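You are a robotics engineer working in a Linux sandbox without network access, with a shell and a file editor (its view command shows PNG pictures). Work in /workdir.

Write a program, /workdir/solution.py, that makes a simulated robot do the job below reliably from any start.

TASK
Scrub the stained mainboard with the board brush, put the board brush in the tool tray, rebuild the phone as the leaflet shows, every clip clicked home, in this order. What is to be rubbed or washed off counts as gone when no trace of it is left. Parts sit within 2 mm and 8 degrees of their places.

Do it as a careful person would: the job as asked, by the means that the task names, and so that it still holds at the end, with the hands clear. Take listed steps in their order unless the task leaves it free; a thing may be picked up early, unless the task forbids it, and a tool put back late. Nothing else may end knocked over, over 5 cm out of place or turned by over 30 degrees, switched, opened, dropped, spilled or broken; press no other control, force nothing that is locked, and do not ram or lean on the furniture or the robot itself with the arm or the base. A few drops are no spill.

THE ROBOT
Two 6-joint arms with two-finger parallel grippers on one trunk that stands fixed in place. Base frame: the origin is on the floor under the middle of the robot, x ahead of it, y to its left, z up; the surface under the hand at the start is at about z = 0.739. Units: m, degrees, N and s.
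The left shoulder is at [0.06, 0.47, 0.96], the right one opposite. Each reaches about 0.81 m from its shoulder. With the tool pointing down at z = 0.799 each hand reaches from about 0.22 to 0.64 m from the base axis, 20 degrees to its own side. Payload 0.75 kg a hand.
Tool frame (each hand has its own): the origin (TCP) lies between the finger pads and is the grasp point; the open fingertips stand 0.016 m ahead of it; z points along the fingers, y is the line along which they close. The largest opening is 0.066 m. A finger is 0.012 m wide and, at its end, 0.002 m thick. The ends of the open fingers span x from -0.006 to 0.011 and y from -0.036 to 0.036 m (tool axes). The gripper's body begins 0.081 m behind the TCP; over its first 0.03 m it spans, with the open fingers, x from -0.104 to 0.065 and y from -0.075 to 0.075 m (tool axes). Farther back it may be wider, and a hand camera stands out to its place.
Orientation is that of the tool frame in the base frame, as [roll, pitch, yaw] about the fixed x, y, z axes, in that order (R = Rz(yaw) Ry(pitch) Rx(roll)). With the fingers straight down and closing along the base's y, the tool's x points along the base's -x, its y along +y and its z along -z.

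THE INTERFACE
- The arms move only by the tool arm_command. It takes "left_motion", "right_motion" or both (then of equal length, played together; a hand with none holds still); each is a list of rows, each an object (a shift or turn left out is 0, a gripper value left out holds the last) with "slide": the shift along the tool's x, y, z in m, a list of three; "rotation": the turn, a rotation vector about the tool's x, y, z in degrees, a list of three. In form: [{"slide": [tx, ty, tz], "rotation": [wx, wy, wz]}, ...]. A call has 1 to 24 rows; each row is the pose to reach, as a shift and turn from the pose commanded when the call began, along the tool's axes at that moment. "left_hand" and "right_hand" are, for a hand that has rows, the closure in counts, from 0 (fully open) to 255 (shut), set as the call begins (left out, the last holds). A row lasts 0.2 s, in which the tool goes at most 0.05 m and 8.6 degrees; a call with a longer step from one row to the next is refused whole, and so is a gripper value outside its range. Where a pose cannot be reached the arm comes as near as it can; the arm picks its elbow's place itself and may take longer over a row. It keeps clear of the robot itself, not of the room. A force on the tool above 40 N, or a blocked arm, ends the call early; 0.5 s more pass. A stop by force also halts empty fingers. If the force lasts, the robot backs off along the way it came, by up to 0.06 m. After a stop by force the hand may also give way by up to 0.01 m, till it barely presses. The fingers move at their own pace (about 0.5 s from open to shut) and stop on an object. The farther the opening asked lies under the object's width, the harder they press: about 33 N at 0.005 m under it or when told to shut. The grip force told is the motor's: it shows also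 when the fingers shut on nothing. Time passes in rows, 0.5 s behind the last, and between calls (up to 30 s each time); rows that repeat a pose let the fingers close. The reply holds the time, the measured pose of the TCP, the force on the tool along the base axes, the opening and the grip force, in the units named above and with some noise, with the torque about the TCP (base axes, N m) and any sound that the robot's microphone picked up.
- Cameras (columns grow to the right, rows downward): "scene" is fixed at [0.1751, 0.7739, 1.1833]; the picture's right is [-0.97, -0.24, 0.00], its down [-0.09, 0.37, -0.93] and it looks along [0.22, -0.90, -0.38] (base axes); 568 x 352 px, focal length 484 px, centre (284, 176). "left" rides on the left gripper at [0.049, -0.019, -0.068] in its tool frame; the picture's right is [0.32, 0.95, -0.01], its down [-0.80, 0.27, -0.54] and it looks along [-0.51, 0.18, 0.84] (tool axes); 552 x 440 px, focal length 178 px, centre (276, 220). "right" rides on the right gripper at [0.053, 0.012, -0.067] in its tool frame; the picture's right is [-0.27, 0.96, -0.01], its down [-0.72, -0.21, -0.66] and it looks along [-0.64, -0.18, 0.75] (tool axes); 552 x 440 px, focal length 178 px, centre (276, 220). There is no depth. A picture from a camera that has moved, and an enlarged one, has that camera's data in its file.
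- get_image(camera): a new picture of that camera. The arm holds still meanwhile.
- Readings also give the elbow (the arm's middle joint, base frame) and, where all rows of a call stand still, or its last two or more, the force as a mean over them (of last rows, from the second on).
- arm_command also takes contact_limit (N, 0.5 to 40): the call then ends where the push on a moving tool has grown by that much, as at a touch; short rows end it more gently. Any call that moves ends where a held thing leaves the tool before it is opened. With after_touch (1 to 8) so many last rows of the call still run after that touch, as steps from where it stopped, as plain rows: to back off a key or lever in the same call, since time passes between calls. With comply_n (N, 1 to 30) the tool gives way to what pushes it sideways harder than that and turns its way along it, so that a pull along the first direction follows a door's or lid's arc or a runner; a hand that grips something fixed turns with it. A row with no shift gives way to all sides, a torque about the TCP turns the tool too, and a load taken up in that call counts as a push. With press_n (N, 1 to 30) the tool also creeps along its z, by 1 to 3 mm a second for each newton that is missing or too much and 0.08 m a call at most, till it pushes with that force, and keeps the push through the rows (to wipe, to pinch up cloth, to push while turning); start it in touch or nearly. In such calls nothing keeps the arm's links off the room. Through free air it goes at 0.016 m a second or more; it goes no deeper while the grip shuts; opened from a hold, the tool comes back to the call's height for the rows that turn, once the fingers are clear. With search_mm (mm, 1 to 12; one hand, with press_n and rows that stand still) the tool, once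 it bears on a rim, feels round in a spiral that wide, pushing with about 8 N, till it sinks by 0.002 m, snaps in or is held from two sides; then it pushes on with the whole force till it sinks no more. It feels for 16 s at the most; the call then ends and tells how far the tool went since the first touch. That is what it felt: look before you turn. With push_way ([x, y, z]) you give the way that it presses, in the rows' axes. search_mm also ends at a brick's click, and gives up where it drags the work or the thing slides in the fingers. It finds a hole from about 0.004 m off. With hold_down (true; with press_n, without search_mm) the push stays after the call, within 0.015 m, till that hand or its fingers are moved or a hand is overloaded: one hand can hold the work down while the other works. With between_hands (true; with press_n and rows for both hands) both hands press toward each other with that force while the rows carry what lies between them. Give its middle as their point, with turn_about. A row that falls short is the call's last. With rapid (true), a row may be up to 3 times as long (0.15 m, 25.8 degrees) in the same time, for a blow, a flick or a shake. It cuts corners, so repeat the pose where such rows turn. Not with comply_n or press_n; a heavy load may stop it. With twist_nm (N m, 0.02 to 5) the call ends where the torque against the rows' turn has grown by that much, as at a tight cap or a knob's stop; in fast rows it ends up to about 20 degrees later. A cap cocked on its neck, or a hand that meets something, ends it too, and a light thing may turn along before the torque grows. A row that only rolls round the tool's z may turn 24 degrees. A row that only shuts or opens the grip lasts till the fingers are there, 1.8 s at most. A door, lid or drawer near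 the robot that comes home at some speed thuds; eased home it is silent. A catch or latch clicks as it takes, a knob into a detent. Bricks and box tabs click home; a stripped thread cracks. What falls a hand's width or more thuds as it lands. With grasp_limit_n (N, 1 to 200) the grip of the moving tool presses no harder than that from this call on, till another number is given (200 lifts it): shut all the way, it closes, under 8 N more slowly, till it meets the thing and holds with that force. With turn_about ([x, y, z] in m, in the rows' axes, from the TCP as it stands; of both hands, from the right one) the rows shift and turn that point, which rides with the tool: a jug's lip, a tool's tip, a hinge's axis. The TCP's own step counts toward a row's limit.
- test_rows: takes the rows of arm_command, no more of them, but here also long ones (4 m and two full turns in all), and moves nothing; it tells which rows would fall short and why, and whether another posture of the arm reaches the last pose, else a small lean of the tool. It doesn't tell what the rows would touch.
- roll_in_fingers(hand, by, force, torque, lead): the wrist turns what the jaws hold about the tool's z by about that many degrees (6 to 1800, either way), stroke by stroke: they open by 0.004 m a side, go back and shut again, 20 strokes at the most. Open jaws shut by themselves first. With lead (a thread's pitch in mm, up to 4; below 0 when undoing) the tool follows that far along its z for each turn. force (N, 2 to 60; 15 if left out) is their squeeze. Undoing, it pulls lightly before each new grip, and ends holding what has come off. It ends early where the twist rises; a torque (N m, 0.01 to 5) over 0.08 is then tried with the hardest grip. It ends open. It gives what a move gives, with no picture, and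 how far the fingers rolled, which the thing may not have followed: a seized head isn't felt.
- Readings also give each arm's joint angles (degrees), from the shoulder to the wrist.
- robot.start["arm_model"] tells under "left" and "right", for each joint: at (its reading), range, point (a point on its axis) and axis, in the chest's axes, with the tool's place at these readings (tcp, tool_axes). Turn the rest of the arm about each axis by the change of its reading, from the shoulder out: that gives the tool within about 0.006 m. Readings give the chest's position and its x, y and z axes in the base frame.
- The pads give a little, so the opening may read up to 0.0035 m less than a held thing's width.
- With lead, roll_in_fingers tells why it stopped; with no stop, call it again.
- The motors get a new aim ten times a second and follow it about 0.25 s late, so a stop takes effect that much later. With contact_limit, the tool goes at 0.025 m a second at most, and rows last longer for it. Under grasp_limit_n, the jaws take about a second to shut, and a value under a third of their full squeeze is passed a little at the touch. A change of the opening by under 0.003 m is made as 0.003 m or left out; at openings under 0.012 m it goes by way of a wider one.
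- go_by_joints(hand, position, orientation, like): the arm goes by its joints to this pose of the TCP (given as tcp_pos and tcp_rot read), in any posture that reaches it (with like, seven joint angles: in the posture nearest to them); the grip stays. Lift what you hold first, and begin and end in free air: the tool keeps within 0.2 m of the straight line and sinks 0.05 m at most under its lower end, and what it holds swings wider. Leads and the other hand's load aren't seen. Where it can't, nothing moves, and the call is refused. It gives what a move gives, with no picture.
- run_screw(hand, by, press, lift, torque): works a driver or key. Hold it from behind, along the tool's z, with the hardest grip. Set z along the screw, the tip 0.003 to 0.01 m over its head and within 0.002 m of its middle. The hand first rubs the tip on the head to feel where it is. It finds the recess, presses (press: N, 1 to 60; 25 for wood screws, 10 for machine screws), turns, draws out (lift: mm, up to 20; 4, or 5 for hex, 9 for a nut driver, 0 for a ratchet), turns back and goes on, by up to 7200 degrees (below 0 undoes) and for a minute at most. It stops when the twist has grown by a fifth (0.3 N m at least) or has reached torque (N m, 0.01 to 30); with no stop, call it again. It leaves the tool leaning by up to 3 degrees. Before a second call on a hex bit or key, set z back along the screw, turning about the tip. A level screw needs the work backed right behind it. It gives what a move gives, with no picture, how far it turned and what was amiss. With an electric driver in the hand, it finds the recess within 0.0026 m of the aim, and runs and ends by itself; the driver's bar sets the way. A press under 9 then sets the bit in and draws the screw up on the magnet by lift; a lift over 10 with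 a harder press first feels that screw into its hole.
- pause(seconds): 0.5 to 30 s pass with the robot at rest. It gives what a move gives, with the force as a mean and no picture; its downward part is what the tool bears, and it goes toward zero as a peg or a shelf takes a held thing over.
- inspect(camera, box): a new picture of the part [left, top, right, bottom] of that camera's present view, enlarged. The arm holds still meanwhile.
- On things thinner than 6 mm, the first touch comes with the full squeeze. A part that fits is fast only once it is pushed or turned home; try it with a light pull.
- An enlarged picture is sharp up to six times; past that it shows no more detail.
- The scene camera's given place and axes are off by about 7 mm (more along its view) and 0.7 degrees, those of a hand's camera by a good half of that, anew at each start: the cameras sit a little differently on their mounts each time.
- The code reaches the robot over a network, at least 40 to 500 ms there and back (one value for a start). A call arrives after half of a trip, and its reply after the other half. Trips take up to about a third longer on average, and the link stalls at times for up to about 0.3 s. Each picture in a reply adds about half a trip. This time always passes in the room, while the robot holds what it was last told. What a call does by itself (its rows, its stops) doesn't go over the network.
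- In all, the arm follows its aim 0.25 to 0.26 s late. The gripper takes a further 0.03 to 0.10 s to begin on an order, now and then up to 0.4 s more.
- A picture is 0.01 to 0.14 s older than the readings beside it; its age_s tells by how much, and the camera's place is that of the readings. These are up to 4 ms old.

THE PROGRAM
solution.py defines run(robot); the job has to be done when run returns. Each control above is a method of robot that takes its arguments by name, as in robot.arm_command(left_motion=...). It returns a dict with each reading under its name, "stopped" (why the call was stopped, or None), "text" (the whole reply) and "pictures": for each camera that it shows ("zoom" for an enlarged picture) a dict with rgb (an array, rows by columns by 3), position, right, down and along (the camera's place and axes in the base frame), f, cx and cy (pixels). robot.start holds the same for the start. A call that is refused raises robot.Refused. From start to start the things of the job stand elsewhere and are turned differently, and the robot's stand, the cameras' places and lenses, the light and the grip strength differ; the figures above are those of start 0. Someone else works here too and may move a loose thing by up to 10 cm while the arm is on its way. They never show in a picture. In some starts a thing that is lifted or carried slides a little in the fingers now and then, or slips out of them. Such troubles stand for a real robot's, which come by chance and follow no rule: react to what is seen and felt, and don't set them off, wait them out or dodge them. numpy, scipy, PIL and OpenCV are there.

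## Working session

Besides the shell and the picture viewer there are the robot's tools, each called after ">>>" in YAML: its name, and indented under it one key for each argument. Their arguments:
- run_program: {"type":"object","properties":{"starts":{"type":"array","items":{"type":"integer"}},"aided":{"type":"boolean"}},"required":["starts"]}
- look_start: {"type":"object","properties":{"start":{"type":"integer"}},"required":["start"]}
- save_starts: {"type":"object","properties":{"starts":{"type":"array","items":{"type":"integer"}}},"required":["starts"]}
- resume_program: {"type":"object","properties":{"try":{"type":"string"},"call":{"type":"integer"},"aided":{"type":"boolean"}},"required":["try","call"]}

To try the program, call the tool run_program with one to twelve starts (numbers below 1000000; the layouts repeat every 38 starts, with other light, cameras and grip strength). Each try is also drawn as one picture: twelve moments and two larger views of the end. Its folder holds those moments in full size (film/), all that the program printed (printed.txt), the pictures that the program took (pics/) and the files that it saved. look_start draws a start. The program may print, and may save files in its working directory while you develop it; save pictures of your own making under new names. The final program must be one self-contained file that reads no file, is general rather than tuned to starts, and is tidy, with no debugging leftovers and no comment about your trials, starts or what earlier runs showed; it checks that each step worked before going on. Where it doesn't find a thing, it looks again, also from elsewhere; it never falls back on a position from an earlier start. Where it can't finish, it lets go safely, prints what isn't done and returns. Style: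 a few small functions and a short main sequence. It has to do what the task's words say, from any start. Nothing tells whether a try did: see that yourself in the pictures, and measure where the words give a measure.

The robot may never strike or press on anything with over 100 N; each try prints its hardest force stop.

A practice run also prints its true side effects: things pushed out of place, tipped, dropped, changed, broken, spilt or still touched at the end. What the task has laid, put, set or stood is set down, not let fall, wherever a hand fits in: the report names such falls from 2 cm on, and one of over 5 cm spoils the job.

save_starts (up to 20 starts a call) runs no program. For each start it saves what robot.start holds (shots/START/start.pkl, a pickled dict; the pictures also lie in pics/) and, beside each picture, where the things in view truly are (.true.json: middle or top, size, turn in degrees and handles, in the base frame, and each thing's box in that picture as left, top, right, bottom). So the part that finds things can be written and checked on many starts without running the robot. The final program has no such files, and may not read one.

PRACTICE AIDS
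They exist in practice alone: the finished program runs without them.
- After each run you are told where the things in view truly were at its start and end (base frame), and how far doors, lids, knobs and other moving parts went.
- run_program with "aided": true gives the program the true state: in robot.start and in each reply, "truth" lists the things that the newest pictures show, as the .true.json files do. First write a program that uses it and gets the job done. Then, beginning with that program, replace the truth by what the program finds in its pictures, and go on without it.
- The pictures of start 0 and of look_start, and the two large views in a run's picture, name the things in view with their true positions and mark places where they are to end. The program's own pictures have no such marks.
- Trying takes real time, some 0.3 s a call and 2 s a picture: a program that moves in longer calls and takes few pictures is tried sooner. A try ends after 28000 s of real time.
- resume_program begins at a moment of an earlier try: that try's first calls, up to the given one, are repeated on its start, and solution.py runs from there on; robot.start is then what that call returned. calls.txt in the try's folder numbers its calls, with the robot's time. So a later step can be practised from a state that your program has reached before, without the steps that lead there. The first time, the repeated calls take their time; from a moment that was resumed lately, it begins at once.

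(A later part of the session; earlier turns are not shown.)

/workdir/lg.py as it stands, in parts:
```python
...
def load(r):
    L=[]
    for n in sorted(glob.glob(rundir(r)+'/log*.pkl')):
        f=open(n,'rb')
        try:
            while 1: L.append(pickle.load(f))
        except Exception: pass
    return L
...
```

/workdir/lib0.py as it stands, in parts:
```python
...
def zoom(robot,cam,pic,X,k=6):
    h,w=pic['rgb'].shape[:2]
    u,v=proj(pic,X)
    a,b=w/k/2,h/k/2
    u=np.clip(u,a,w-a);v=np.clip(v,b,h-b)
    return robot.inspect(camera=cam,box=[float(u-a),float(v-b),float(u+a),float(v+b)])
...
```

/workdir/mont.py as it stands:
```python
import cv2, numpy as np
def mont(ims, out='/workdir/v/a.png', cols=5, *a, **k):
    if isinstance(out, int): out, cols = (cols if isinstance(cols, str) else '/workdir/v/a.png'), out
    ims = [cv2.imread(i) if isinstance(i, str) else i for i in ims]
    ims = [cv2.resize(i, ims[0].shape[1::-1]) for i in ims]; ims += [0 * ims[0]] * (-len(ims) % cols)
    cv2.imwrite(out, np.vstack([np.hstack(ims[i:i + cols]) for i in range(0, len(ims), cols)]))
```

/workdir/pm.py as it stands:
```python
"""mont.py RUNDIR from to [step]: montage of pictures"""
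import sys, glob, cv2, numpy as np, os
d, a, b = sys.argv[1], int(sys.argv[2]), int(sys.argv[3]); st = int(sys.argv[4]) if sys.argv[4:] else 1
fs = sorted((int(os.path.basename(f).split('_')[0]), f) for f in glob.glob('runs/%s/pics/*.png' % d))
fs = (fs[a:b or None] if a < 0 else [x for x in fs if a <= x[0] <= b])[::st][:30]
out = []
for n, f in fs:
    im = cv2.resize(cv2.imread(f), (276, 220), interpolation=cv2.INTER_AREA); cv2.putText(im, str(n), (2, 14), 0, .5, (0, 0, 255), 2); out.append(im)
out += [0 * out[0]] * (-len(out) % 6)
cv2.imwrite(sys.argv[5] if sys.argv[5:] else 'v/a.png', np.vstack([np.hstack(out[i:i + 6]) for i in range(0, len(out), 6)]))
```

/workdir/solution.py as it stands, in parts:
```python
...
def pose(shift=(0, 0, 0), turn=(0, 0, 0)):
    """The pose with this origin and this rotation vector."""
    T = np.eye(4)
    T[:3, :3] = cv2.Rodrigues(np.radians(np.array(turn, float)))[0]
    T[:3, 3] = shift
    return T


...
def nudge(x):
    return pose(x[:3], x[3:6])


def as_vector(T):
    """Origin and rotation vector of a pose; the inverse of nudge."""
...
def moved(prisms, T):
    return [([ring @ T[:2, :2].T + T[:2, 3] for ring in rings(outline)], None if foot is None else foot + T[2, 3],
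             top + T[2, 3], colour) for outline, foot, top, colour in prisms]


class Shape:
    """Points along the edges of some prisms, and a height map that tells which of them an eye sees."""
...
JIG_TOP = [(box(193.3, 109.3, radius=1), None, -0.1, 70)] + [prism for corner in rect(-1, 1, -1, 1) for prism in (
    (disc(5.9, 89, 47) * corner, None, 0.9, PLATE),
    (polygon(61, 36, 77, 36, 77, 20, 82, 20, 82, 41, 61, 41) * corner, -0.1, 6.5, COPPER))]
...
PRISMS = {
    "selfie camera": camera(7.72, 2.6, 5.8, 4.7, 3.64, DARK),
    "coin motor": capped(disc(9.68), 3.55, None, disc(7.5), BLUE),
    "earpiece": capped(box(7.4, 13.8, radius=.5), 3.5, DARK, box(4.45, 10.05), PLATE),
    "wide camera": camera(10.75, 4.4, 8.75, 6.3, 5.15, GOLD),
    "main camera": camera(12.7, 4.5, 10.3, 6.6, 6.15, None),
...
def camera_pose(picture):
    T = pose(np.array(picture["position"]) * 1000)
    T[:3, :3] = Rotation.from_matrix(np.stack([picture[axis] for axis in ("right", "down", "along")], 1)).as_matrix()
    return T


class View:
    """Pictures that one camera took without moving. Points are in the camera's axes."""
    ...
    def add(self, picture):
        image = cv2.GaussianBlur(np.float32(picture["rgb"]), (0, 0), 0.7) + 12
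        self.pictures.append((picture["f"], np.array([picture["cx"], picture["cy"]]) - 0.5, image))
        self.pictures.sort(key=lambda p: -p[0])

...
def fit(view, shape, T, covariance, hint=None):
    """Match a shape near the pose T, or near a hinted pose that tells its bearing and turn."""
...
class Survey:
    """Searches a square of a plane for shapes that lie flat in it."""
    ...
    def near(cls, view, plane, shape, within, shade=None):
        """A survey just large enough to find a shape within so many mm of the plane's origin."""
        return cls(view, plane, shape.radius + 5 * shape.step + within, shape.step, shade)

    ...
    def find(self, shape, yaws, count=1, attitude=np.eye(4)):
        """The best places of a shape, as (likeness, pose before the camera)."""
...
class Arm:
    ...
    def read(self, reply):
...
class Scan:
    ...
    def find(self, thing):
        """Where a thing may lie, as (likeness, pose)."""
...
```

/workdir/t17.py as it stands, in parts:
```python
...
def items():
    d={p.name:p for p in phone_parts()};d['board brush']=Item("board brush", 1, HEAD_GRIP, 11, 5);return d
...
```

>>> run_program:
  starts: [608,611,614,617,620,623,626,629,632,635,638,641]
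  aided: false

```text
start 608: the program ran to its end; ended at 3533 s after 2371 calls; force stops 0; side effects: none; picture: runs/057_start608/film.png
truly, at the start (base frame, m): board brush middle [0.334, 0.058, 0.747], turned -104.0 degrees; stained mainboard middle [0.502, 0.229, 0.754], turned -98.0 degrees; tool tray top [0.283, -0.249, 0.743], turned -96.0 degrees; earpiece middle [0.599, 0.087, 0.754], turned 102.0 degrees; charging board middle [0.53, 0.153, 0.754], turned -121.0 degrees; flat battery middle [0.47, -0.299, 0.754], turned 73.0 degrees; main camera middle [0.381, 0.182, 0.742], turned 140.0 degrees; wide camera middle [0.459, 0.216, 0.746], turned -111.0 degrees; selfie camera middle [0.539, 0.094, 0.754], turned 64.0 degrees; loudspeaker middle [0.468, 0.155, 0.754], turned 76.0 degrees; link ribbon middle [0.391, -0.28, 0.753], turned -104.0 degrees; board shield middle [0.387, -0.385, 0.753], turned 49.0 degrees; fingerprint sensor middle [0.463, 0.106, 0.753], turned 73.0 degrees; back cover middle [0.525, -0.374, 0.756], turned 71.0 degrees; camera bezel middle [0.451, -0.403, 0.753], turned -118.0 degrees; phone frame middle [0.477, -0.075, 0.764], turned -39.0 degrees
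truly, at the end (base frame, m): board brush middle [0.286, -0.248, 0.751], turned -96.0 degrees; stained mainboard middle [0.454, -0.056, 0.764], turned -38.0 degrees; tool tray top [0.283, -0.249, 0.743], turned -96.0 degrees; earpiece middle [0.42, -0.038, 0.764], turned 141.0 degrees; coin motor middle [0.41, -0.051, 0.764], turned -68.0 degrees; charging board middle [0.517, -0.125, 0.764], turned -39.0 degrees; flat battery middle [0.49, -0.08, 0.764], turned -39.0 degrees; main camera middle [0.441, -0.018, 0.765], turned 141.0 degrees; wide camera middle [0.453, -0.027, 0.765], turned -129.0 degrees; selfie camera middle [0.429, -0.027, 0.764], turned 51.0 degrees; loudspeaker middle [0.537, -0.1, 0.764], turned 141.0 degrees; link ribbon middle [0.479, -0.113, 0.766], turned -38.0 degrees; board shield middle [0.444, -0.048, 0.766], turned -38.0 degrees; fingerprint sensor middle [0.449, -0.052, 0.768], turned -5.0 degrees; back cover middle [0.477, -0.075, 0.768], turned -39.0 degrees; camera bezel middle [0.447, -0.022, 0.77], turned -39.0 degrees
The job is done.

start 611: the program ran to its end; ended at 4043 s after 3121 calls; force stops 0; side effects: none; picture: runs/057_start611/film.png
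truly, at the start (base frame, m): board brush middle [0.353, 0.062, 0.758], turned -96.0 degrees; stained mainboard middle [0.478, 0.267, 0.765], turned -94.0 degrees; tool tray top [0.338, -0.188, 0.754], turned -82.0 degrees; charging board middle [0.517, 0.188, 0.765], turned -120.0 degrees; flat battery middle [0.533, -0.267, 0.766], turned -109.0 degrees; main camera middle [0.464, 0.39, 0.753], turned 154.0 degrees; wide camera middle [0.411, 0.045, 0.753], turned 168.0 degrees; loudspeaker middle [0.449, 0.195, 0.765], turned 70.0 degrees; link ribbon middle [0.454, -0.266, 0.764], turned -93.0 degrees; board shield middle [0.479, -0.378, 0.764], turned 100.0 degrees; fingerprint sensor middle [0.45, 0.141, 0.764], turned 84.0 degrees; back cover middle [0.599, -0.33, 0.767], turned 77.0 degrees; camera bezel middle [0.533, -0.374, 0.764], turned 94.0 degrees; tool tray middle [0.338, -0.188, 0.76], turned -82.0 degrees; phone frame middle [0.517, -0.041, 0.774], turned -144.0 degrees; phone jig middle [0.517, -0.041, 0.763], turned -144.0 degrees
truly, at the end (base frame, m): board brush middle [0.339, -0.192, 0.762], turned -82.0 degrees; stained mainboard middle [0.542, -0.023, 0.775], turned -144.0 degrees; tool tray top [0.338, -0.188, 0.754], turned -82.0 degrees; earpiece middle [0.567, 0.006, 0.775], turned -144.0 degrees; coin motor middle [0.558, 0.019, 0.775], turned 69.0 degrees; charging board middle [0.458, -0.064, 0.775], turned -144.0 degrees; flat battery middle [0.509, -0.051, 0.775], turned -144.0 degrees; main camera middle [0.582, -0.021, 0.776], turned -144.0 degrees; wide camera middle [0.569, -0.03, 0.776], turned 126.0 degrees; loudspeaker middle [0.478, -0.092, 0.775], turned 36.0 degrees; link ribbon middle [0.48, -0.033, 0.777],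 turned -144.0 degrees; board shield middle [0.552, -0.015, 0.777], turned -143.0 degrees; fingerprint sensor middle [0.547, -0.019, 0.779], turned 137.0 degrees; back cover middle [0.518, -0.04, 0.779], turned -145.0 degrees; camera bezel middle [0.576, -0.026, 0.781], turned 36.0 degrees; tool tray middle [0.338, -0.188, 0.76], turned -82.0 degrees
Trying again, as the fingers do not get round the back cover.
Trying again, as stopped in row 21 (right hand): the held thing left the tool; the commanded pose is now the measured one.
The job is done.

start 614: the program ran to its end; ended at 3977 s after 2823 calls; force stops 0; side effects: none; picture: runs/057_start614/film.png
truly, at the start (base frame, m): board brush middle [0.297, 0.164, 0.746], turned -87.0 degrees; stained mainboard middle [0.393, 0.324, 0.753], turned -68.0 degrees; tool tray top [0.363, -0.141, 0.742], turned -81.0 degrees; earpiece middle [0.547, 0.25, 0.753], turned 112.0 degrees; coin motor middle [0.49, 0.222, 0.753], turned 103.0 degrees; charging board middle [0.455, 0.266, 0.754], turned -58.0 degrees; flat battery middle [0.543, -0.145, 0.754], turned -76.0 degrees; main camera middle [0.252, 0.15, 0.742], turned -59.0 degrees; wide camera middle [0.318, 0.267, 0.742], turned -46.0 degrees; loudspeaker middle [0.403, 0.244, 0.754], turned -43.0 degrees; link ribbon middle [0.458, -0.152, 0.752], turned 98.0 degrees; board shield middle [0.502, -0.262, 0.752], turned 127.0 degrees; fingerprint sensor middle [0.422, 0.2, 0.753], turned 109.0 degrees; back cover middle [0.631, -0.193, 0.755], turned 92.0 degrees; camera bezel middle [0.573, -0.254, 0.752], turned 76.0 degrees; phone frame middle [0.486, 0.045, 0.763], turned -78.0 degrees
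truly, at the end (base frame, m): board brush middle [0.355, -0.139, 0.749], turned -85.0 degrees; tool tray top [0.363, -0.141, 0.743], turned -81.0 degrees; main camera middle [0.495, 0.111, 0.765], turned -79.0 degrees; wide camera middle [0.499, 0.096, 0.765], turned 12.0 degrees; board shield middle [0.478, 0.086, 0.766], turned -78.0 degrees; fingerprint sensor middle [0.479, 0.08, 0.768], turned 121.0 degrees; back cover middle [0.487, 0.044, 0.768], turned -78.0 degrees; camera bezel middle [0.496, 0.104, 0.77], turned 102.0 degrees; small parts tray middle [0.454, 0.296, 0.746], turned -68.0 degrees; screen cloth middle [0.483, 0.555, 0.76], its own corners [[0.582, 0.584, 0.745], [0.54, 0.595, 0.74], [0.385, 0.604, 0.74], [0.518, 0.457, 0.746]], 24% lying open; tool tray middle [0.363, -0.141, 0.748], turned -81.0 degrees; grey barrel plug middle [0.626, -0.404, 0.744], turned 102.0 degrees; red banana plug middle [0.626, -0.425, 0.744], turned 102.0 degrees; large parts tray middle [0.556, -0.199, 0.747], turned -82.0 degrees; yellow banana plug middle [0.63, -0.444, 0.744], turned 102.0 degrees; black banana plug middle [0.634, -0.464, 0.744], turned 102.0 degrees
Trying again, as the fingers missed the back cover.
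The job is done.

start 617: the program ran to its end; ended at 3247 s after 2589 calls; force stops 0; side effects: none; picture: runs/057_start617/film.png
truly, at the start (base frame, m): board brush middle [0.331, 0.048, 0.756], turned -60.0 degrees; stained mainboard middle [0.418, 0.248, 0.763], turned -82.0 degrees; tool tray top [0.354, -0.233, 0.752], turned -76.0 degrees; charging board middle [0.471, 0.184, 0.763], turned -90.0 degrees; flat battery middle [0.533, -0.253, 0.764], turned 103.0 degrees; main camera middle [0.432, 0.227, 0.755], turned -116.0 degrees; wide camera middle [0.365, 0.236, 0.755], turned 28.0 degrees; loudspeaker middle [0.409, 0.17, 0.763], turned 87.0 degrees; link ribbon middle [0.462, -0.28, 0.763], turned 105.0 degrees; board shield middle [0.52, -0.372, 0.762], turned -54.0 degrees; fingerprint sensor middle [0.415, 0.117, 0.762], turned -81.0 degrees; back cover middle [0.623, -0.288, 0.766], turned 92.0 degrees; camera bezel middle [0.576, -0.359, 0.763], turned -81.0 degrees; phone frame middle [0.486, -0.05, 0.773], turned -74.0 degrees; tool tray middle [0.354, -0.233, 0.758], turned -76.0 degrees; phone jig middle [0.486, -0.05, 0.761], turned -74.0 degrees
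truly, at the end (base frame, m): board brush middle [0.358, -0.233, 0.76], turned -77.0 degrees; stained mainboard middle [0.478, -0.021, 0.773], turned -75.0 degrees; tool tray top [0.354, -0.233, 0.752], turned -76.0 degrees; earpiece middle [0.461, 0.013, 0.773], turned 106.0 degrees; coin motor middle [0.445, 0.009, 0.774], turned -127.0 degrees; charging board middle [0.489, -0.114, 0.773], turned -75.0 degrees; flat battery middle [0.494, -0.061, 0.773], turned -75.0 degrees; main camera middle [0.491, 0.018, 0.774], turned -75.0 degrees; wide camera middle [0.495, 0.003, 0.774], turned -75.0 degrees; selfie camera middle [0.475, 0.017, 0.773], turned -72.0 degrees; loudspeaker middle [0.521, -0.105, 0.773], turned 105.0 degrees; link ribbon middle [0.466, -0.082, 0.775], turned 106.0 degrees; board shield middle [0.475, -0.009, 0.775], turned -75.0 degrees; fingerprint sensor middle [0.477, -0.015, 0.777], turned -105.0 degrees; back cover middle [0.486, -0.049, 0.777], turned -75.0 degrees; camera bezel middle [0.493, 0.01, 0.779], turned -76.0 degrees
Trying again, as stopped in row 3 (left hand): the held thing left the tool; the commanded pose is now the measured one.
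The job is done.

start 620: the program ran to its end; ended at 4758 s after 3158 calls; force stops 0; side effects: none; picture: runs/057_start620/film.png
truly, at the start (base frame, m): board brush middle [0.428, 0.074, 0.748], turned -98.0 degrees; stained mainboard middle [0.563, 0.269, 0.755], turned -90.0 degrees; tool tray top [0.398, -0.201, 0.745], turned -103.0 degrees; charging board middle [0.601, 0.194, 0.756], turned -78.0 degrees; flat battery middle [0.576, -0.243, 0.756], turned -100.0 degrees; main camera middle [0.439, 0.21, 0.744], turned -66.0 degrees; wide camera middle [0.516, 0.3, 0.748], turned 92.0 degrees; loudspeaker middle [0.535, 0.197, 0.756], turned -100.0 degrees; link ribbon middle [0.493, -0.239, 0.754], turned 90.0 degrees; board shield middle [0.526, -0.359, 0.754], turned -101.0 degrees; back cover middle [0.662, -0.301, 0.757], turned -102.0 degrees; camera bezel middle [0.589, -0.356, 0.754], turned 60.0 degrees; tool tray middle [0.398, -0.201, 0.751], turned -103.0 degrees; phone frame middle [0.57, -0.039, 0.765], turned -83.0 degrees; phone jig middle [0.57, -0.039, 0.754], turned -83.0 degrees; large parts tray middle [0.583, -0.297, 0.749], turned -90.0 degrees
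truly, at the end (base frame, m): board brush middle [0.407, -0.203, 0.753], turned -104.0 degrees; tool tray top [0.398, -0.201, 0.745], turned -103.0 degrees; main camera middle [0.585, 0.026, 0.767], turned 9.0 degrees; wide camera middle [0.587, 0.011, 0.767], turned -83.0 degrees; board shield middle [0.565, 0.002, 0.768], turned -82.0 degrees; fingerprint sensor middle [0.566, -0.004, 0.77], turned -115.0 degrees; back cover middle [0.571, -0.04, 0.77], turned -82.0 degrees; camera bezel middle [0.585, 0.019, 0.772], turned 96.0 degrees; tool tray middle [0.398, -0.201, 0.751], turned -103.0 degrees; large parts tray middle [0.583, -0.297, 0.749], turned -90.0 degrees; grey barrel plug middle [0.601, -0.51, 0.746], turned 87.0 degrees; red banana plug middle [0.596, -0.53, 0.746], turned 87.0 degrees; yellow banana plug middle [0.595, -0.55, 0.746], turned 87.0 degrees; black banana plug middle [0.594, -0.57, 0.746], turned 87.0 degrees; blue banana plug middle [0.593, -0.59, 0.746], turned 87.0 degrees; small parts tray middle [0.609, 0.22, 0.748], turned -90.0 degrees
Trying again, as stopped in row 1 (left hand): the held thing left the tool; the commanded pose is now the measured one.
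Trying again, as the main camera is not at its seat.
Trying again, as stopped in row 15 (right hand): the held thing left the tool; the commanded pose is now the measured one.
Trying again, as stopped in row 1 (left hand): the held thing left the tool; the commanded pose is now the measured one.
Trying again, as stopped in row 24 (right hand): the held thing left the tool; the commanded pose is now the measured one.
Trying again, as the fingers missed the back cover.
Trying again, as the back cover left the tool.
The job is done.

start 623: the program ran to its end; ended at 3275 s after 2404 calls; force stops 0; side effects: none; picture: runs/057_start623/film.png
truly, at the start (base frame, m): board brush middle [0.303, 0.051, 0.754], turned -82.0 degrees; stained mainboard middle [0.39, 0.27, 0.761], turned -74.0 degrees; tool tray top [0.358, -0.179, 0.75], turned -80.0 degrees; earpiece middle [0.534, 0.179, 0.761], turned 84.0 degrees; coin motor middle [0.477, 0.158, 0.761], turned 94.0 degrees; charging board middle [0.45, 0.206, 0.761], turned 111.0 degrees; flat battery middle [0.549, -0.231, 0.763], turned -67.0 degrees; main camera middle [0.488, 0.244, 0.754], turned 155.0 degrees; wide camera middle [0.569, 0.381, 0.749], turned -163.0 degrees; loudspeaker middle [0.388, 0.189, 0.762], turned -73.0 degrees; link ribbon middle [0.473, -0.251, 0.761], turned 102.0 degrees; board shield middle [0.527, -0.346, 0.761], turned 99.0 degrees; fingerprint sensor middle [0.401, 0.135, 0.76], turned -69.0 degrees; back cover middle [0.639, -0.275, 0.765], turned -90.0 degrees; camera bezel middle [0.591, -0.337, 0.761], turned -82.0 degrees; phone frame middle [0.496, -0.02, 0.771], turned -116.0 degrees
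truly, at the end (base frame, m): board brush middle [0.363, -0.18, 0.758], turned -80.0 degrees; stained mainboard middle [0.508, 0.006, 0.771], turned -116.0 degrees; tool tray top [0.358, -0.179, 0.75], turned -80.0 degrees; earpiece middle [0.518, 0.043, 0.771], turned 64.0 degrees; coin motor middle [0.504, 0.05, 0.771], turned 76.0 degrees; charging board middle [0.455, -0.07, 0.771], turned -116.0 degrees; flat battery middle [0.493, -0.014, 0.775], turned -116.0 degrees; main camera middle [0.543, 0.027, 0.773], turned 64.0 degrees; wide camera middle [0.537, 0.013, 0.773], turned 64.0 degrees; selfie camera middle [0.531, 0.037, 0.772], turned -115.0 degrees; loudspeaker middle [0.484, -0.085, 0.772], turned -116.0 degrees; link ribbon middle [0.473, -0.251, 0.761], turned 102.0 degrees; board shield middle [0.527, -0.346, 0.761], turned 99.0 degrees; fingerprint sensor middle [0.402, 0.134, 0.76], turned -69.0 degrees; back cover middle [0.639, -0.275, 0.765], turned -90.0 degrees; camera bezel middle [0.591, -0.337, 0.761], turned -82.0 degrees
Trying again, as stopped in row 5 (right hand): the held thing left the tool; the commanded pose is now the measured one.
Trying again, as the flat battery is not at its seat.
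Trying again, as the fingers missed the flat battery.
Trying again, as the fingers missed the flat battery.
Trying again, as the fingers missed the flat battery.
Trying again, as the fingers missed the flat battery.
Trying again, as the fingers missed the flat battery.
Trying again, as the fingers missed the flat battery.
Trying again, as the fingers missed the flat battery.
Trying again, as the fingers missed the flat battery.
Trying again, as the fingers do not get round the flat battery.
Trying again, as the fingers missed the flat battery.
Trying again, as the fingers missed the flat battery.
Trying again, as the fingers missed the flat battery.
Trying again, as the fingers missed the flat battery.
Trying again, as the fingers missed the flat battery.
Trying again, as the fingers missed the flat battery.
Trying again, as the fingers missed the flat battery.
Trying again, as the fingers missed the flat battery.
Giving up, as the fingers missed the flat battery. Not done: fitting the flat battery, fitting the link ribbon, fitting the board shield, fitting the fingerprint sensor, checking the coin motor, checking the earpiece, fitting the back cover, fitting the camera bezel.

start 626: the program ran to its end; ended at 4804 s after 2726 calls; force stops 0; side effects: none; picture: runs/057_start626/film.png
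truly, at the start (base frame, m): board brush middle [0.33, -0.04, 0.744], turned -66.0 degrees; stained mainboard middle [0.328, 0.178, 0.751], turned -56.0 degrees; tool tray top [0.422, -0.287, 0.74], turned -58.0 degrees; charging board middle [0.406, 0.138, 0.751], turned 124.0 degrees; flat battery middle [0.632, -0.259, 0.752], turned 113.0 degrees; wide camera middle [0.327, 0.102, 0.743], turned 174.0 degrees; loudspeaker middle [0.354, 0.1, 0.751], turned -37.0 degrees; link ribbon middle [0.572, -0.315, 0.751], turned 130.0 degrees; board shield middle [0.665, -0.377, 0.751], turned 114.0 degrees; fingerprint sensor middle [0.38, 0.06, 0.75], turned 139.0 degrees; back cover middle [0.726, -0.254, 0.754], turned 116.0 degrees; camera bezel middle [0.709, -0.338, 0.751], turned 137.0 degrees; small parts tray middle [0.393, 0.161, 0.744], turned -57.0 degrees; screen cloth middle [0.334, 0.405, 0.758], its own corners [[0.418, 0.465, 0.743], [0.375, 0.462, 0.738], [0.226, 0.418, 0.737], [0.401, 0.324, 0.743]], 24% lying open; phone frame middle [0.52, -0.065, 0.761], turned -116.0 degrees; phone jig middle [0.52, -0.065, 0.749], turned -116.0 degrees
truly, at the end (base frame, m): board brush middle [0.426, -0.285, 0.748], turned -59.0 degrees; stained mainboard middle [0.534, -0.039, 0.761], turned -116.0 degrees; tool tray top [0.422, -0.287, 0.74], turned -58.0 degrees; earpiece middle [0.542, -0.002, 0.761], turned -116.0 degrees; coin motor middle [0.528, 0.004, 0.762], turned 162.0 degrees; charging board middle [0.48, -0.115, 0.761], turned -117.0 degrees; flat battery middle [0.518, -0.08, 0.762], turned -116.0 degrees; main camera middle [0.568, -0.018, 0.763], turned 64.0 degrees; wide camera middle [0.561, -0.032, 0.762], turned 153.0 degrees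; loudspeaker middle [0.509, -0.13, 0.762], turned -116.0 degrees; link ribbon middle [0.484, -0.077, 0.763], turned 64.0 degrees; board shield middle [0.539, -0.028, 0.763], turned -115.0 degrees; fingerprint sensor middle [0.536, -0.033, 0.765], turned 159.0 degrees; back cover middle [0.52, -0.066, 0.765], turned -116.0 degrees; camera bezel middle [0.564, -0.025, 0.767], turned -108.0 degrees; screen cloth middle [0.334, 0.405, 0.758], its own corners [[0.418, 0.465, 0.743], [0.375, 0.462, 0.738], [0.226, 0.418, 0.737], [0.401, 0.324, 0.743]], 24% lying open
Trying again, as the main camera is not where it was.
Trying again, as the wrist cannot turn the back cover that far.
The job is done.

start 629: the program ran to its end; ended at 4561 s after 2849 calls; force stops 0; side effects: none; picture: runs/057_start629/film.png
truly, at the start (base frame, m): board brush middle [0.343, 0.025, 0.741], turned -80.0 degrees; stained mainboard middle [0.431, 0.245, 0.747], turned -79.0 degrees; tool tray top [0.388, -0.216, 0.737], turned -85.0 degrees; charging board middle [0.484, 0.181, 0.748], turned 92.0 degrees; flat battery middle [0.585, -0.261, 0.749], turned 64.0 degrees; main camera middle [0.377, 0.29, 0.74], turned 111.0 degrees; wide camera middle [0.33, 0.1, 0.745], turned -65.0 degrees; loudspeaker middle [0.425, 0.163, 0.748], turned -71.0 degrees; board shield middle [0.544, -0.389, 0.747], turned 85.0 degrees; fingerprint sensor middle [0.433, 0.113, 0.747], turned -79.0 degrees; back cover middle [0.671, -0.309, 0.75], turned -91.0 degrees; camera bezel middle [0.609, -0.377, 0.747], turned -90.0 degrees; tool tray middle [0.388, -0.216, 0.742], turned -85.0 degrees; phone frame middle [0.527, -0.057, 0.757], turned -99.0 degrees; phone jig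 middle [0.527, -0.057, 0.746], turned -99.0 degrees; small parts tray middle [0.485, 0.205, 0.74], turned -79.0 degrees
truly, at the end (base frame, m): board brush middle [0.387, -0.218, 0.744], turned -86.0 degrees; stained mainboard middle [0.531, -0.028, 0.757], turned -99.0 degrees; tool tray top [0.388, -0.216, 0.737], turned -85.0 degrees; earpiece middle [0.529, 0.01, 0.758], turned 81.0 degrees; coin motor middle [0.514, 0.013, 0.758], turned 46.0 degrees; charging board middle [0.502, -0.116, 0.758], turned -100.0 degrees; flat battery middle [0.529, -0.07, 0.758], turned -99.0 degrees; main camera middle [0.559, 0.002, 0.759], turned -11.0 degrees; wide camera middle [0.556, -0.013, 0.759], turned -10.0 degrees; loudspeaker middle [0.535, -0.122, 0.758], turned -99.0 degrees; link ribbon middle [0.495, -0.078, 0.76], turned -99.0 degrees; board shield middle [0.534, -0.015, 0.76], turned -97.0 degrees; fingerprint sensor middle [0.533, -0.021, 0.762], turned -130.0 degrees; back cover middle [0.527, -0.057, 0.762], turned -99.0 degrees; camera bezel middle [0.558, -0.005, 0.764], turned -95.0 degrees; screen cloth middle [0.519, 0.448, 0.754], its own corners [[0.618, 0.476, 0.739], [0.576, 0.488, 0.734], [0.422, 0.498, 0.734], [0.553, 0.349, 0.74]], 24% lying open
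Trying again, as the wide camera is not where it was.
The job is done.

start 632: the program ran to its end; ended at 3645 s after 2507 calls; force stops 0; side effects: none; picture: runs/057_start632/film.png
truly, at the start (base frame, m): board brush middle [0.26, 0.066, 0.743], turned -80.0 degrees; stained mainboard middle [0.385, 0.223, 0.75], turned -79.0 degrees; tool tray top [0.313, -0.239, 0.74], turned -83.0 degrees; earpiece middle [0.526, 0.122, 0.75], turned 121.0 degrees; coin motor middle [0.462, 0.105, 0.75], turned 106.0 degrees; charging board middle [0.441, 0.156, 0.751], turned -109.0 degrees; flat battery middle [0.504, -0.264, 0.751], turned -65.0 degrees; main camera middle [0.453, 0.344, 0.739], turned 76.0 degrees; wide camera middle [0.34, 0.018, 0.739], turned -164.0 degrees; loudspeaker middle [0.38, 0.147, 0.751], turned 104.0 degrees; link ribbon middle [0.424, -0.271, 0.749], turned 95.0 degrees; board shield middle [0.467, -0.386, 0.749], turned -76.0 degrees; fingerprint sensor middle [0.39, 0.089, 0.749], turned 108.0 degrees; back cover middle [0.591, -0.312, 0.753], turned -90.0 degrees; camera bezel middle [0.527, -0.377, 0.75], turned -79.0 degrees; phone frame middle [0.466, -0.073, 0.76], turned -87.0 degrees
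truly, at the end (base frame, m): board brush middle [0.321, -0.242, 0.748], turned -83.0 degrees; stained mainboard middle [0.465, -0.044, 0.76], turned -87.0 degrees; tool tray top [0.313, -0.239, 0.74], turned -83.0 degrees; earpiece middle [0.455, -0.007, 0.76], turned 93.0 degrees; coin motor middle [0.439, -0.008, 0.76], turned -4.0 degrees; charging board middle [0.455, -0.136, 0.761], turned -87.0 degrees; flat battery middle [0.471, -0.086, 0.761], turned -88.0 degrees; main camera middle [0.485, -0.009, 0.762], turned -177.0 degrees; wide camera middle [0.486, -0.025, 0.762], turned -176.0 degrees; selfie camera middle [0.469, -0.006, 0.761], turned 3.0 degrees; loudspeaker middle [0.487, -0.135, 0.761], turned 93.0 degrees; link ribbon middle [0.439, -0.101, 0.763], turned 91.0 degrees; board shield middle [0.464, -0.031, 0.763], turned -90.0 degrees; fingerprint sensor middle [0.464, -0.038, 0.765], turned 130.0 degrees; back cover middle [0.466, -0.073, 0.765], turned -87.0 degrees; camera bezel middle [0.485, -0.016, 0.767], turned 93.0 degrees
Trying again, as the fingers do not get round the link ribbon.
The job is done.

start 635: the program ran to its end; ended at 3065 s after 2414 calls; force stops 0; side effects: none; picture: runs/057_start635/film.png
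truly, at the start (base frame, m): board brush middle [0.285, 0.066, 0.741], turned -94.0 degrees; stained mainboard middle [0.426, 0.24, 0.748], turned -93.0 degrees; tool tray top [0.287, -0.187, 0.737], turned -99.0 degrees; charging board middle [0.465, 0.162, 0.748], turned 107.0 degrees; flat battery middle [0.464, -0.278, 0.749], turned -96.0 degrees; main camera middle [0.407, 0.097, 0.741], turned 28.0 degrees; wide camera middle [0.372, -0.078, 0.736], turned -103.0 degrees; loudspeaker middle [0.398, 0.165, 0.749], turned -68.0 degrees; link ribbon middle [0.372, -0.276, 0.747], turned -95.0 degrees; board shield middle [0.401, -0.395, 0.747], turned -107.0 degrees; fingerprint sensor middle [0.398, 0.114, 0.747], turned -94.0 degrees; back cover middle [0.535, -0.338, 0.75], turned 81.0 degrees; camera bezel middle [0.463, -0.395, 0.747], turned 85.0 degrees; small parts tray middle [0.469, 0.189, 0.741], turned -93.0 degrees; tool tray middle [0.287, -0.187, 0.743], turned -99.0 degrees; screen cloth middle [0.597, 0.416, 0.755], its own corners [[0.7, 0.416, 0.74], [0.663, 0.438, 0.735], [0.517, 0.489, 0.734], [0.604, 0.311, 0.74]], 24% lying open
truly, at the end (base frame, m): board brush middle [0.292, -0.192, 0.745], turned -99.0 degrees; stained mainboard middle [0.462, -0.045, 0.758], turned -95.0 degrees; tool tray top [0.287, -0.187, 0.737], turned -99.0 degrees; earpiece middle [0.457, -0.006, 0.758], turned 85.0 degrees; coin motor middle [0.441, -0.006, 0.758], turned 95.0 degrees; charging board middle [0.44, -0.135, 0.758], turned -95.0 degrees; flat battery middle [0.463, -0.088, 0.759], turned -95.0 degrees; main camera middle [0.487, -0.013, 0.76], turned -5.0 degrees; wide camera middle [0.486, -0.028, 0.76], turned -6.0 degrees; selfie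 camera middle [0.472, -0.008, 0.759], turned 175.0 degrees; loudspeaker middle [0.473, -0.138, 0.759], turned -95.0 degrees; link ribbon middle [0.429, -0.097, 0.76], turned -95.0 degrees; board shield middle [0.463, -0.032, 0.761], turned -95.0 degrees; fingerprint sensor middle [0.463, -0.038, 0.762], turned -127.0 degrees; back cover middle [0.46, -0.074, 0.762], turned -95.0 degrees; camera bezel middle [0.486, -0.02, 0.765], turned -91.0 degrees
Trying again, as stopped in row 6 (left hand): the held thing left the tool; the commanded pose is now the measured one.
The job is done.

start 638: the program ran to its end; ended at 3293 s after 2422 calls; force stops 0; side effects: none; picture: runs/057_start638/film.png
truly, at the start (base frame, m): board brush middle [0.32, 0.124, 0.75], turned -86.0 degrees; stained mainboard middle [0.407, 0.344, 0.757], turned -74.0 degrees; tool tray top [0.38, -0.159, 0.746], turned -81.0 degrees; earpiece middle [0.553, 0.251, 0.757], turned -74.0 degrees; coin motor middle [0.495, 0.234, 0.757], turned 106.0 degrees; charging board middle [0.466, 0.277, 0.757], turned 95.0 degrees; flat battery middle [0.574, -0.146, 0.757], turned 100.0 degrees; main camera middle [0.475, 0.421, 0.75], turned -64.0 degrees; wide camera middle [0.433, -0.022, 0.746], turned -77.0 degrees; loudspeaker middle [0.404, 0.27, 0.758], turned -76.0 degrees; link ribbon middle [0.492, -0.165, 0.756], turned 104.0 degrees; board shield middle [0.547, -0.268, 0.755], turned -61.0 degrees; fingerprint sensor middle [0.421, 0.21, 0.756], turned -89.0 degrees; back cover middle [0.665, -0.178, 0.759], turned 100.0 degrees; camera bezel middle [0.616, -0.255, 0.756], turned 108.0 degrees; small parts tray middle [0.464, 0.308, 0.75], turned -74.0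 degrees
truly, at the end (base frame, m): board brush middle [0.385, -0.157, 0.754], turned -81.0 degrees; tool tray top [0.38, -0.159, 0.746], turned -81.0 degrees; main camera middle [0.528, 0.118, 0.769], turned -84.0 degrees; wide camera middle [0.529, 0.102, 0.769], turned 5.0 degrees; board shield middle [0.508, 0.095, 0.77], turned -84.0 degrees; fingerprint sensor middle [0.509, 0.088, 0.771], turned -84.0 degrees; back cover middle [0.512, 0.053, 0.771], turned -84.0 degrees; camera bezel middle [0.528, 0.111, 0.774], turned 96.0 degrees; small parts tray middle [0.465, 0.308, 0.75], turned -74.0 degrees; screen cloth middle [0.496, 0.558, 0.764], its own corners [[0.594, 0.589, 0.749], [0.552, 0.599, 0.744], [0.397, 0.604, 0.743], [0.533, 0.46, 0.75]], 24% lying open; tool tray middle [0.38, -0.159, 0.752], turned -81.0 degrees; large parts tray middle [0.593, -0.199, 0.75], turned -76.0 degrees; grey barrel plug middle [0.665, -0.397, 0.747], turned 103.0 degrees; red banana plug middle [0.666, -0.417, 0.747], turned 103.0 degrees; yellow banana plug middle [0.67, -0.437, 0.747], turned 103.0 degrees; black banana plug middle [0.675, -0.456, 0.747], turned 103.0 degrees
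Trying again, as the fingers do not get round the flat battery.
The job is done.

start 641: the program ran to its end; ended at 4029 s after 2830 calls; force stops 0; side effects: none; picture: runs/057_start641/film.png
truly, at the start (base frame, m): board brush middle [0.39, 0.151, 0.746], turned -88.0 degrees; stained mainboard middle [0.478, 0.352, 0.753], turned -83.0 degrees; tool tray top [0.4, -0.128, 0.742], turned -90.0 degrees; earpiece middle [0.608, 0.237, 0.753], turned -83.0 degrees; charging board middle [0.525, 0.285, 0.753], turned 116.0 degrees; flat battery middle [0.604, -0.17, 0.754], turned 89.0 degrees; main camera middle [0.409, 0.305, 0.741], turned 92.0 degrees; wide camera middle [0.487, 0.334, 0.745], turned -34.0 degrees; loudspeaker middle [0.467, 0.279, 0.753], turned 115.0 degrees; link ribbon middle [0.517, -0.178, 0.753], turned 96.0 degrees; board shield middle [0.565, -0.287, 0.753], turned 91.0 degrees; fingerprint sensor middle [0.471, 0.221, 0.752], turned -83.0 degrees; back cover middle [0.687, -0.22, 0.756], turned -88.0 degrees; camera bezel middle [0.625, -0.283, 0.753], turned 105.0 degrees; tool tray middle [0.4, -0.128, 0.748], turned -90.0 degrees; phone frame middle [0.542, 0.046, 0.763], turned -76.0 degrees
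truly, at the end (base frame, m): board brush middle [0.394, -0.13, 0.75], turned -89.0 degrees; tool tray top [0.4, -0.128, 0.742], turned -90.0 degrees; main camera middle [0.548, 0.113, 0.765], turned 15.0 degrees; wide camera middle [0.551, 0.097, 0.764], turned 105.0 degrees; board shield middle [0.531, 0.087, 0.765], turned -76.0 degrees; fingerprint sensor middle [0.533, 0.081, 0.767], turned -114.0 degrees; back cover middle [0.542, 0.046, 0.767], turned -76.0 degrees; camera bezel middle [0.55, 0.105, 0.769], turned 103.0 degrees; small parts tray middle [0.53, 0.309, 0.746], turned -83.0 degrees; tool tray middle [0.4, -0.128, 0.748], turned -90.0 degrees; screen cloth middle [0.588, 0.552, 0.76], its own corners [[0.689, 0.574, 0.745], [0.648, 0.588, 0.74], [0.494, 0.608, 0.739], [0.616, 0.451, 0.745]], 24% lying open; grey barrel plug middle [0.661, -0.415, 0.744], turned 98.0 degrees; large parts tray middle [0.612, -0.225, 0.747], turned -84.0 degrees; red banana plug middle [0.66, -0.435, 0.744], turned 98.0 degrees; yellow banana plug middle [0.662, -0.455, 0.744], turned 98.0 degrees; black banana plug middle [0.665, -0.475, 0.744], turned 98.0 degrees
Trying again, as stopped in row 3 (left hand): the held thing left the tool; the commanded pose is now the measured one.
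Trying again, as stopped in row 4 (left hand): the held thing left the tool; the commanded pose is now the measured one.
Trying again, as stopped in row 6 (left hand): the held thing left the tool; the commanded pose is now the measured one.
Trying again, as stopped in row 3 (right hand): the held thing left the tool; the commanded pose is now the measured one.
Trying again, as the fingers missed the back cover.
Trying again, as stopped in row 8 (right hand): the held thing left the tool; the commanded pose is now the measured one.
Trying again, as the back cover is not where it was.
The job is done.
```

```bash
cd /workdir; timeout 60 python3 pm.py 057_start626 -36 0 2 v/b.png; cat > t133.py <<'E'
import glob, cv2, numpy as np, os, json
# start: cover centre, yaw; board centre at the start
D={608:((.477,-.075,.768),-39,(.502,.229,.754),-98),611:((.518,-.04,.779),-144,(.478,.267,.765),-94),614:((.487,.044,.768),-78,(.393,.324,.753),-68),
617:((.486,-.049,.777),-75,(.418,.248,.763),-82),620:((.571,-.04,.77),-82,(.563,.269,.755),-90),623:((.496,-.02,.775),-116,(.39,.27,.761),-74),
626:((.52,-.066,.765),-116,(.328,.178,.751),-56),629:((.527,-.057,.762),-99,(.431,.245,.747),-79),632:((.466,-.073,.765),-87,(.385,.223,.75),-79),
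635:((.46,-.074,.762),-95,(.426,.24,.748),-93),638:((.512,.053,.771),-84,(.407,.344,.757),-74),641:((.542,.046,.767),-76,(.478,.352,.753),-83)}
def H(c,P,yaw,k,w,h):
    a=np.radians(yaw);ex=np.array([np.cos(a),np.sin(a),0])/k/1000;ey=np.array([np.sin(a),-np.cos(a),0])/k/1000
    R=np.array([c['right'],c['down'],c['along']]);K=np.array([[c['f'],0,c['cx']],[0,c['f'],c['cy']],[0,0,1]])
    return K@R@np.c_[ex,ey,np.array(P)-c['position']-ex*w/2-ey*h/2]
out=[]
for s,(P,yaw,B,by) in D.items():
    fs=sorted((int(os.path.basename(f).split('_')[0]),f) for f in glob.glob('runs/057_start%d/pics/*zoom.json'%s))[::-1]
    w,h,k=520,270,2.6;best=None
    for n,f in fs[:330]:
        c=json.load(open(f));M=H(c,P,yaw,k,w,h);q=M@np.array([[70,45,1],[450,45,1],[70,225,1],[450,225,1]]).T
        if q[2].min()<.2: continue
        u=q[:2]/q[2]
        if u.min()<0 or u[0].max()>552 or u[1].max()>440: continue
        im=cv2.warpPerspective(cv2.imread(f[:-4]+'png'),M,(w,h),flags=cv2.WARP_INVERSE_MAP|cv2.INTER_CUBIC)
        b,g,r=im[100:170,280:360].reshape(-1,3).mean(0)
        if b<1.4*r: best=im;break
    best=np.zeros((h,w,3),np.uint8) if best is None else best
    cv2.putText(best,'%d #%d'%(s,n),(2,16),0,.6,(0,0,255),2);out.append(best)
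cv2.imwrite('v/a.png',np.vstack([np.hstack(out[i:i+3]) for i in range(0,12,3)]))
E
timeout 100 python3 t133.py; for d in runs/057*; do echo ${d##*t} $(grep -c "left the tool" $d/printed.txt); done | tr '\n' ';'
```

```text
608 0;611 1;614 0;617 1;620 5;623 1;626 0;629 0;632 0;635 1;638 0;641 5;
```

View /workdir/v/a.png

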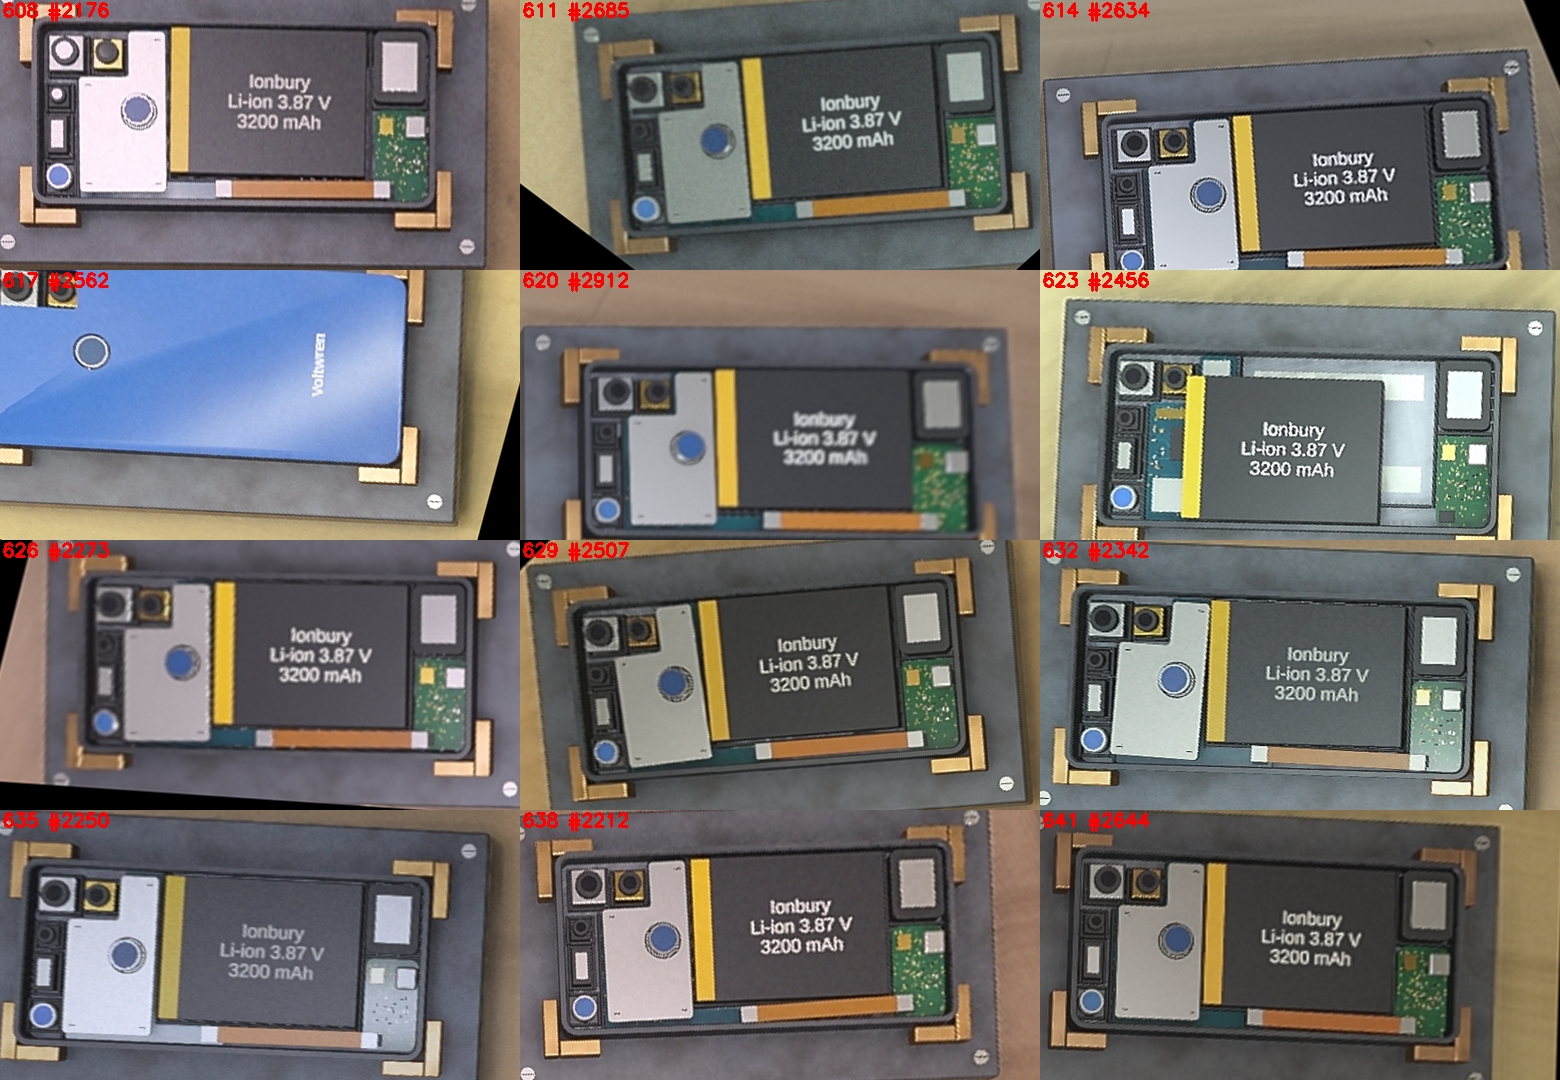

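View /workdir/v/b.png

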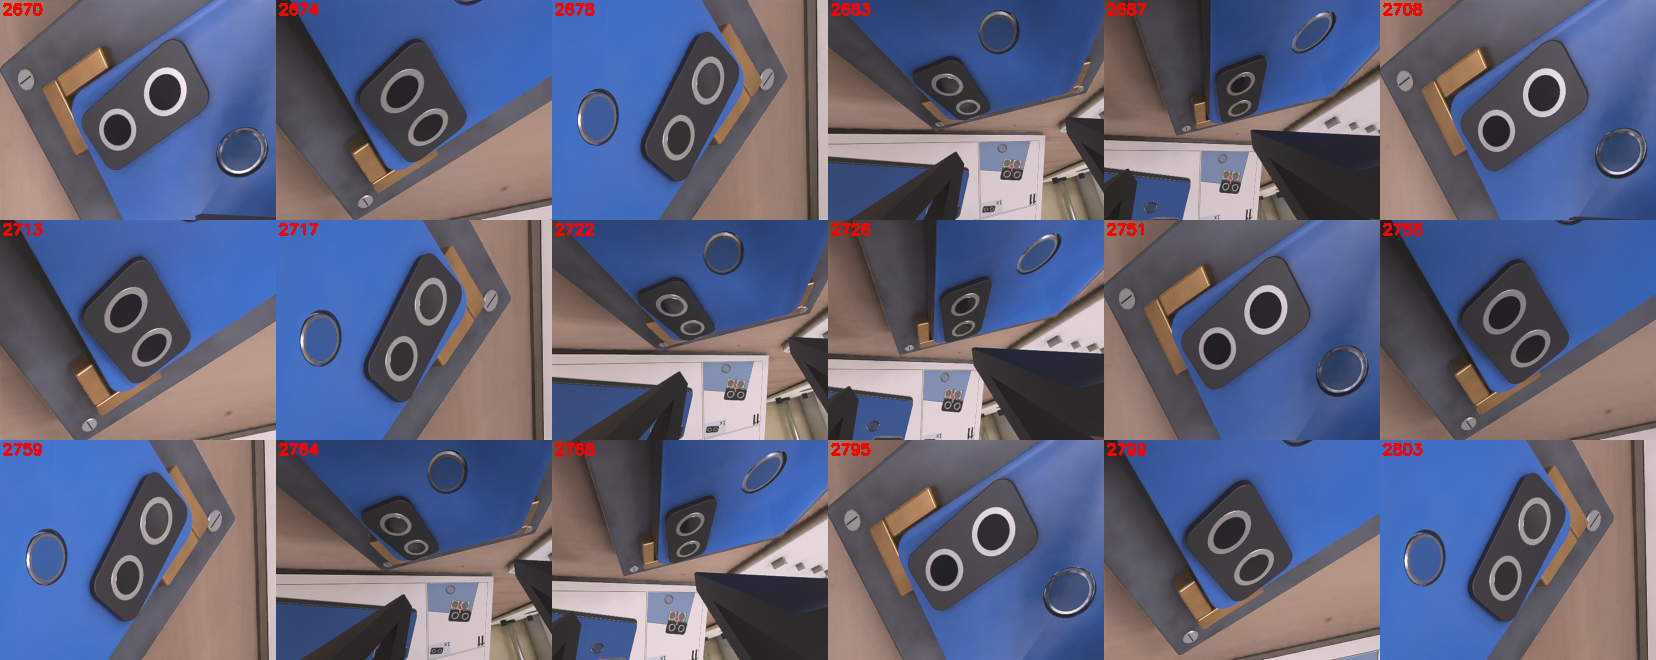

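```bash
cd /workdir && cat > t134.py <<'E'
import glob, cv2, numpy as np, os, json
src=open('t133.py').read().split('out=[]')[0];exec(src)
from solution import *
def load(f):
    c=json.load(open(f));c['rgb']=cv2.imread(f[:-4]+'png')[...,::-1];return c
cover=Shape(moved(PRISMS['back cover'],pose(8.3*Z))+JIG_TOP);bez=Shape(PRISMS['camera bezel'])
for s in (626,629,635):
    fs=[f for n,f in sorted((int(os.path.basename(f).split('_')[0]),f) for f in glob.glob('runs/057_start%d/pics/*zoom.json'%s))]
    P,yaw=D[s][:2];sights=[]
    for k in (-6,-4,-2):
        v=View();a,b=load(fs[k]),load(fs[k+1]);v.add(a);v.add(b);eye=camera_pose(a)
        T0=inv(eye)@pose(np.array(P)*1000-9.3*Z,yaw*Z)
        best=(0,)
        for dz in (-8,0,8):
            T=Survey.near(v,T0@pose((cover.face+dz)*Z),cover,30).find(cover,range(-9,10,3))[0][1]
            q,m,_=fit(v,cover,T,np.diag([3,3,5,3,3,2.])**2)
            T=T@nudge(m);q,m,_=fit(v,cover,T,np.diag([1,1,2,1,1,1.])**2);best=max(best,(q,T@nudge(m)),key=first)
        q,T=best
        r=max(((lambda o,B:(o[0],B@nudge(o[1])))(fit(v,bez,T@B,np.diag([1,1,.2,.5,.5,3.])**2),B) for B in (pose([-55.6,21.9,10.4],y*Z) for y in (0,4,8))),key=first)
        print(s,'cover q %.2f bezel q %.2f'%(q,r[0]),np.round(as_vector(r[1])-[-55.6,21.9,10.4,0,0,0],2),flush=True)
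E
cat > t135.py <<'E'
exec(open('t133.py').read().split('out=[]')[0])
out=[]
for s,(P,yaw,B,by) in D.items():
    fs=sorted((int(os.path.basename(f).split('_')[0]),f) for f in glob.glob('runs/057_start%d/pics/*zoom.json'%s))
    w,h,k=330,330,3.3;c2=[]
    for n,f in fs:
        if n<700: continue
        c=json.load(open(f));M=H(c,B,by,k,w,h);q=M@np.array([[70,60,1],[260,60,1],[70,270,1],[260,270,1]]).T
        if q[2].min()<.08: continue
        u=q[:2]/q[2]
        if u.min()<0 or u[0].max()>552 or u[1].max()>440 or c['f']/q[2].mean()<2400: continue
        im=cv2.warpPerspective(cv2.imread(f[:-4]+'png'),M,(w,h),flags=cv2.WARP_INVERSE_MAP|cv2.INTER_CUBIC)
        c2.append(((im[...,0]>1.4*im[...,2]+5).mean(),n,im))
        if len(c2)>8: break
    _,n,im=max(c2,key=lambda t:t[0]);im=np.uint8(255*(im/255)**.8);cv2.putText(im,'%d #%d'%(s,n),(2,16),0,.6,(0,0,255),2);out.append(im)
cv2.imwrite('v/a.png',np.vstack([np.hstack(out[i:i+4]) for i in range(0,12,4)]))
E
timeout 100 python3 -u t135.py & timeout 100 python3 -u t134.py; wait; cmp solution.py runs/057_start608/solution.py && echo same
```

```text
626 cover q 0.47 bezel q 0.90 [0.42 0.03 0.07 0.   0.9  8.51]
626 cover q 0.58 bezel q 0.75 [ 0.92 -0.1   0.02 -0.02  1.74  8.32]
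626 cover q 0.49 bezel q 0.72 [ 0.05 -0.81  0.3   1.55  0.4   8.52]
629 cover q 0.51 bezel q 0.88 [ 0.36 -0.11  0.35  0.04  0.72  4.94]
629 cover q 0.62 bezel q 0.80 [ 1.   -0.07  0.26  0.14  1.42  5.13]
629 cover q 0.55 bezel q 0.73 [ 0.45 -0.62  0.36  1.38  0.52  5.14]
635 cover q 0.38 bezel q 0.41 [ 1.23 -0.53  0.73 -0.54 -0.1   4.  ]
635 cover q 0.59 bezel q 0.10 [ 1.75 -1.17  0.51 -0.22  2.55  4.86]
635 cover q 0.46 bezel q 0.87 [ 0.05 -0.08 -0.18  1.31 -0.58  3.73]
same
```

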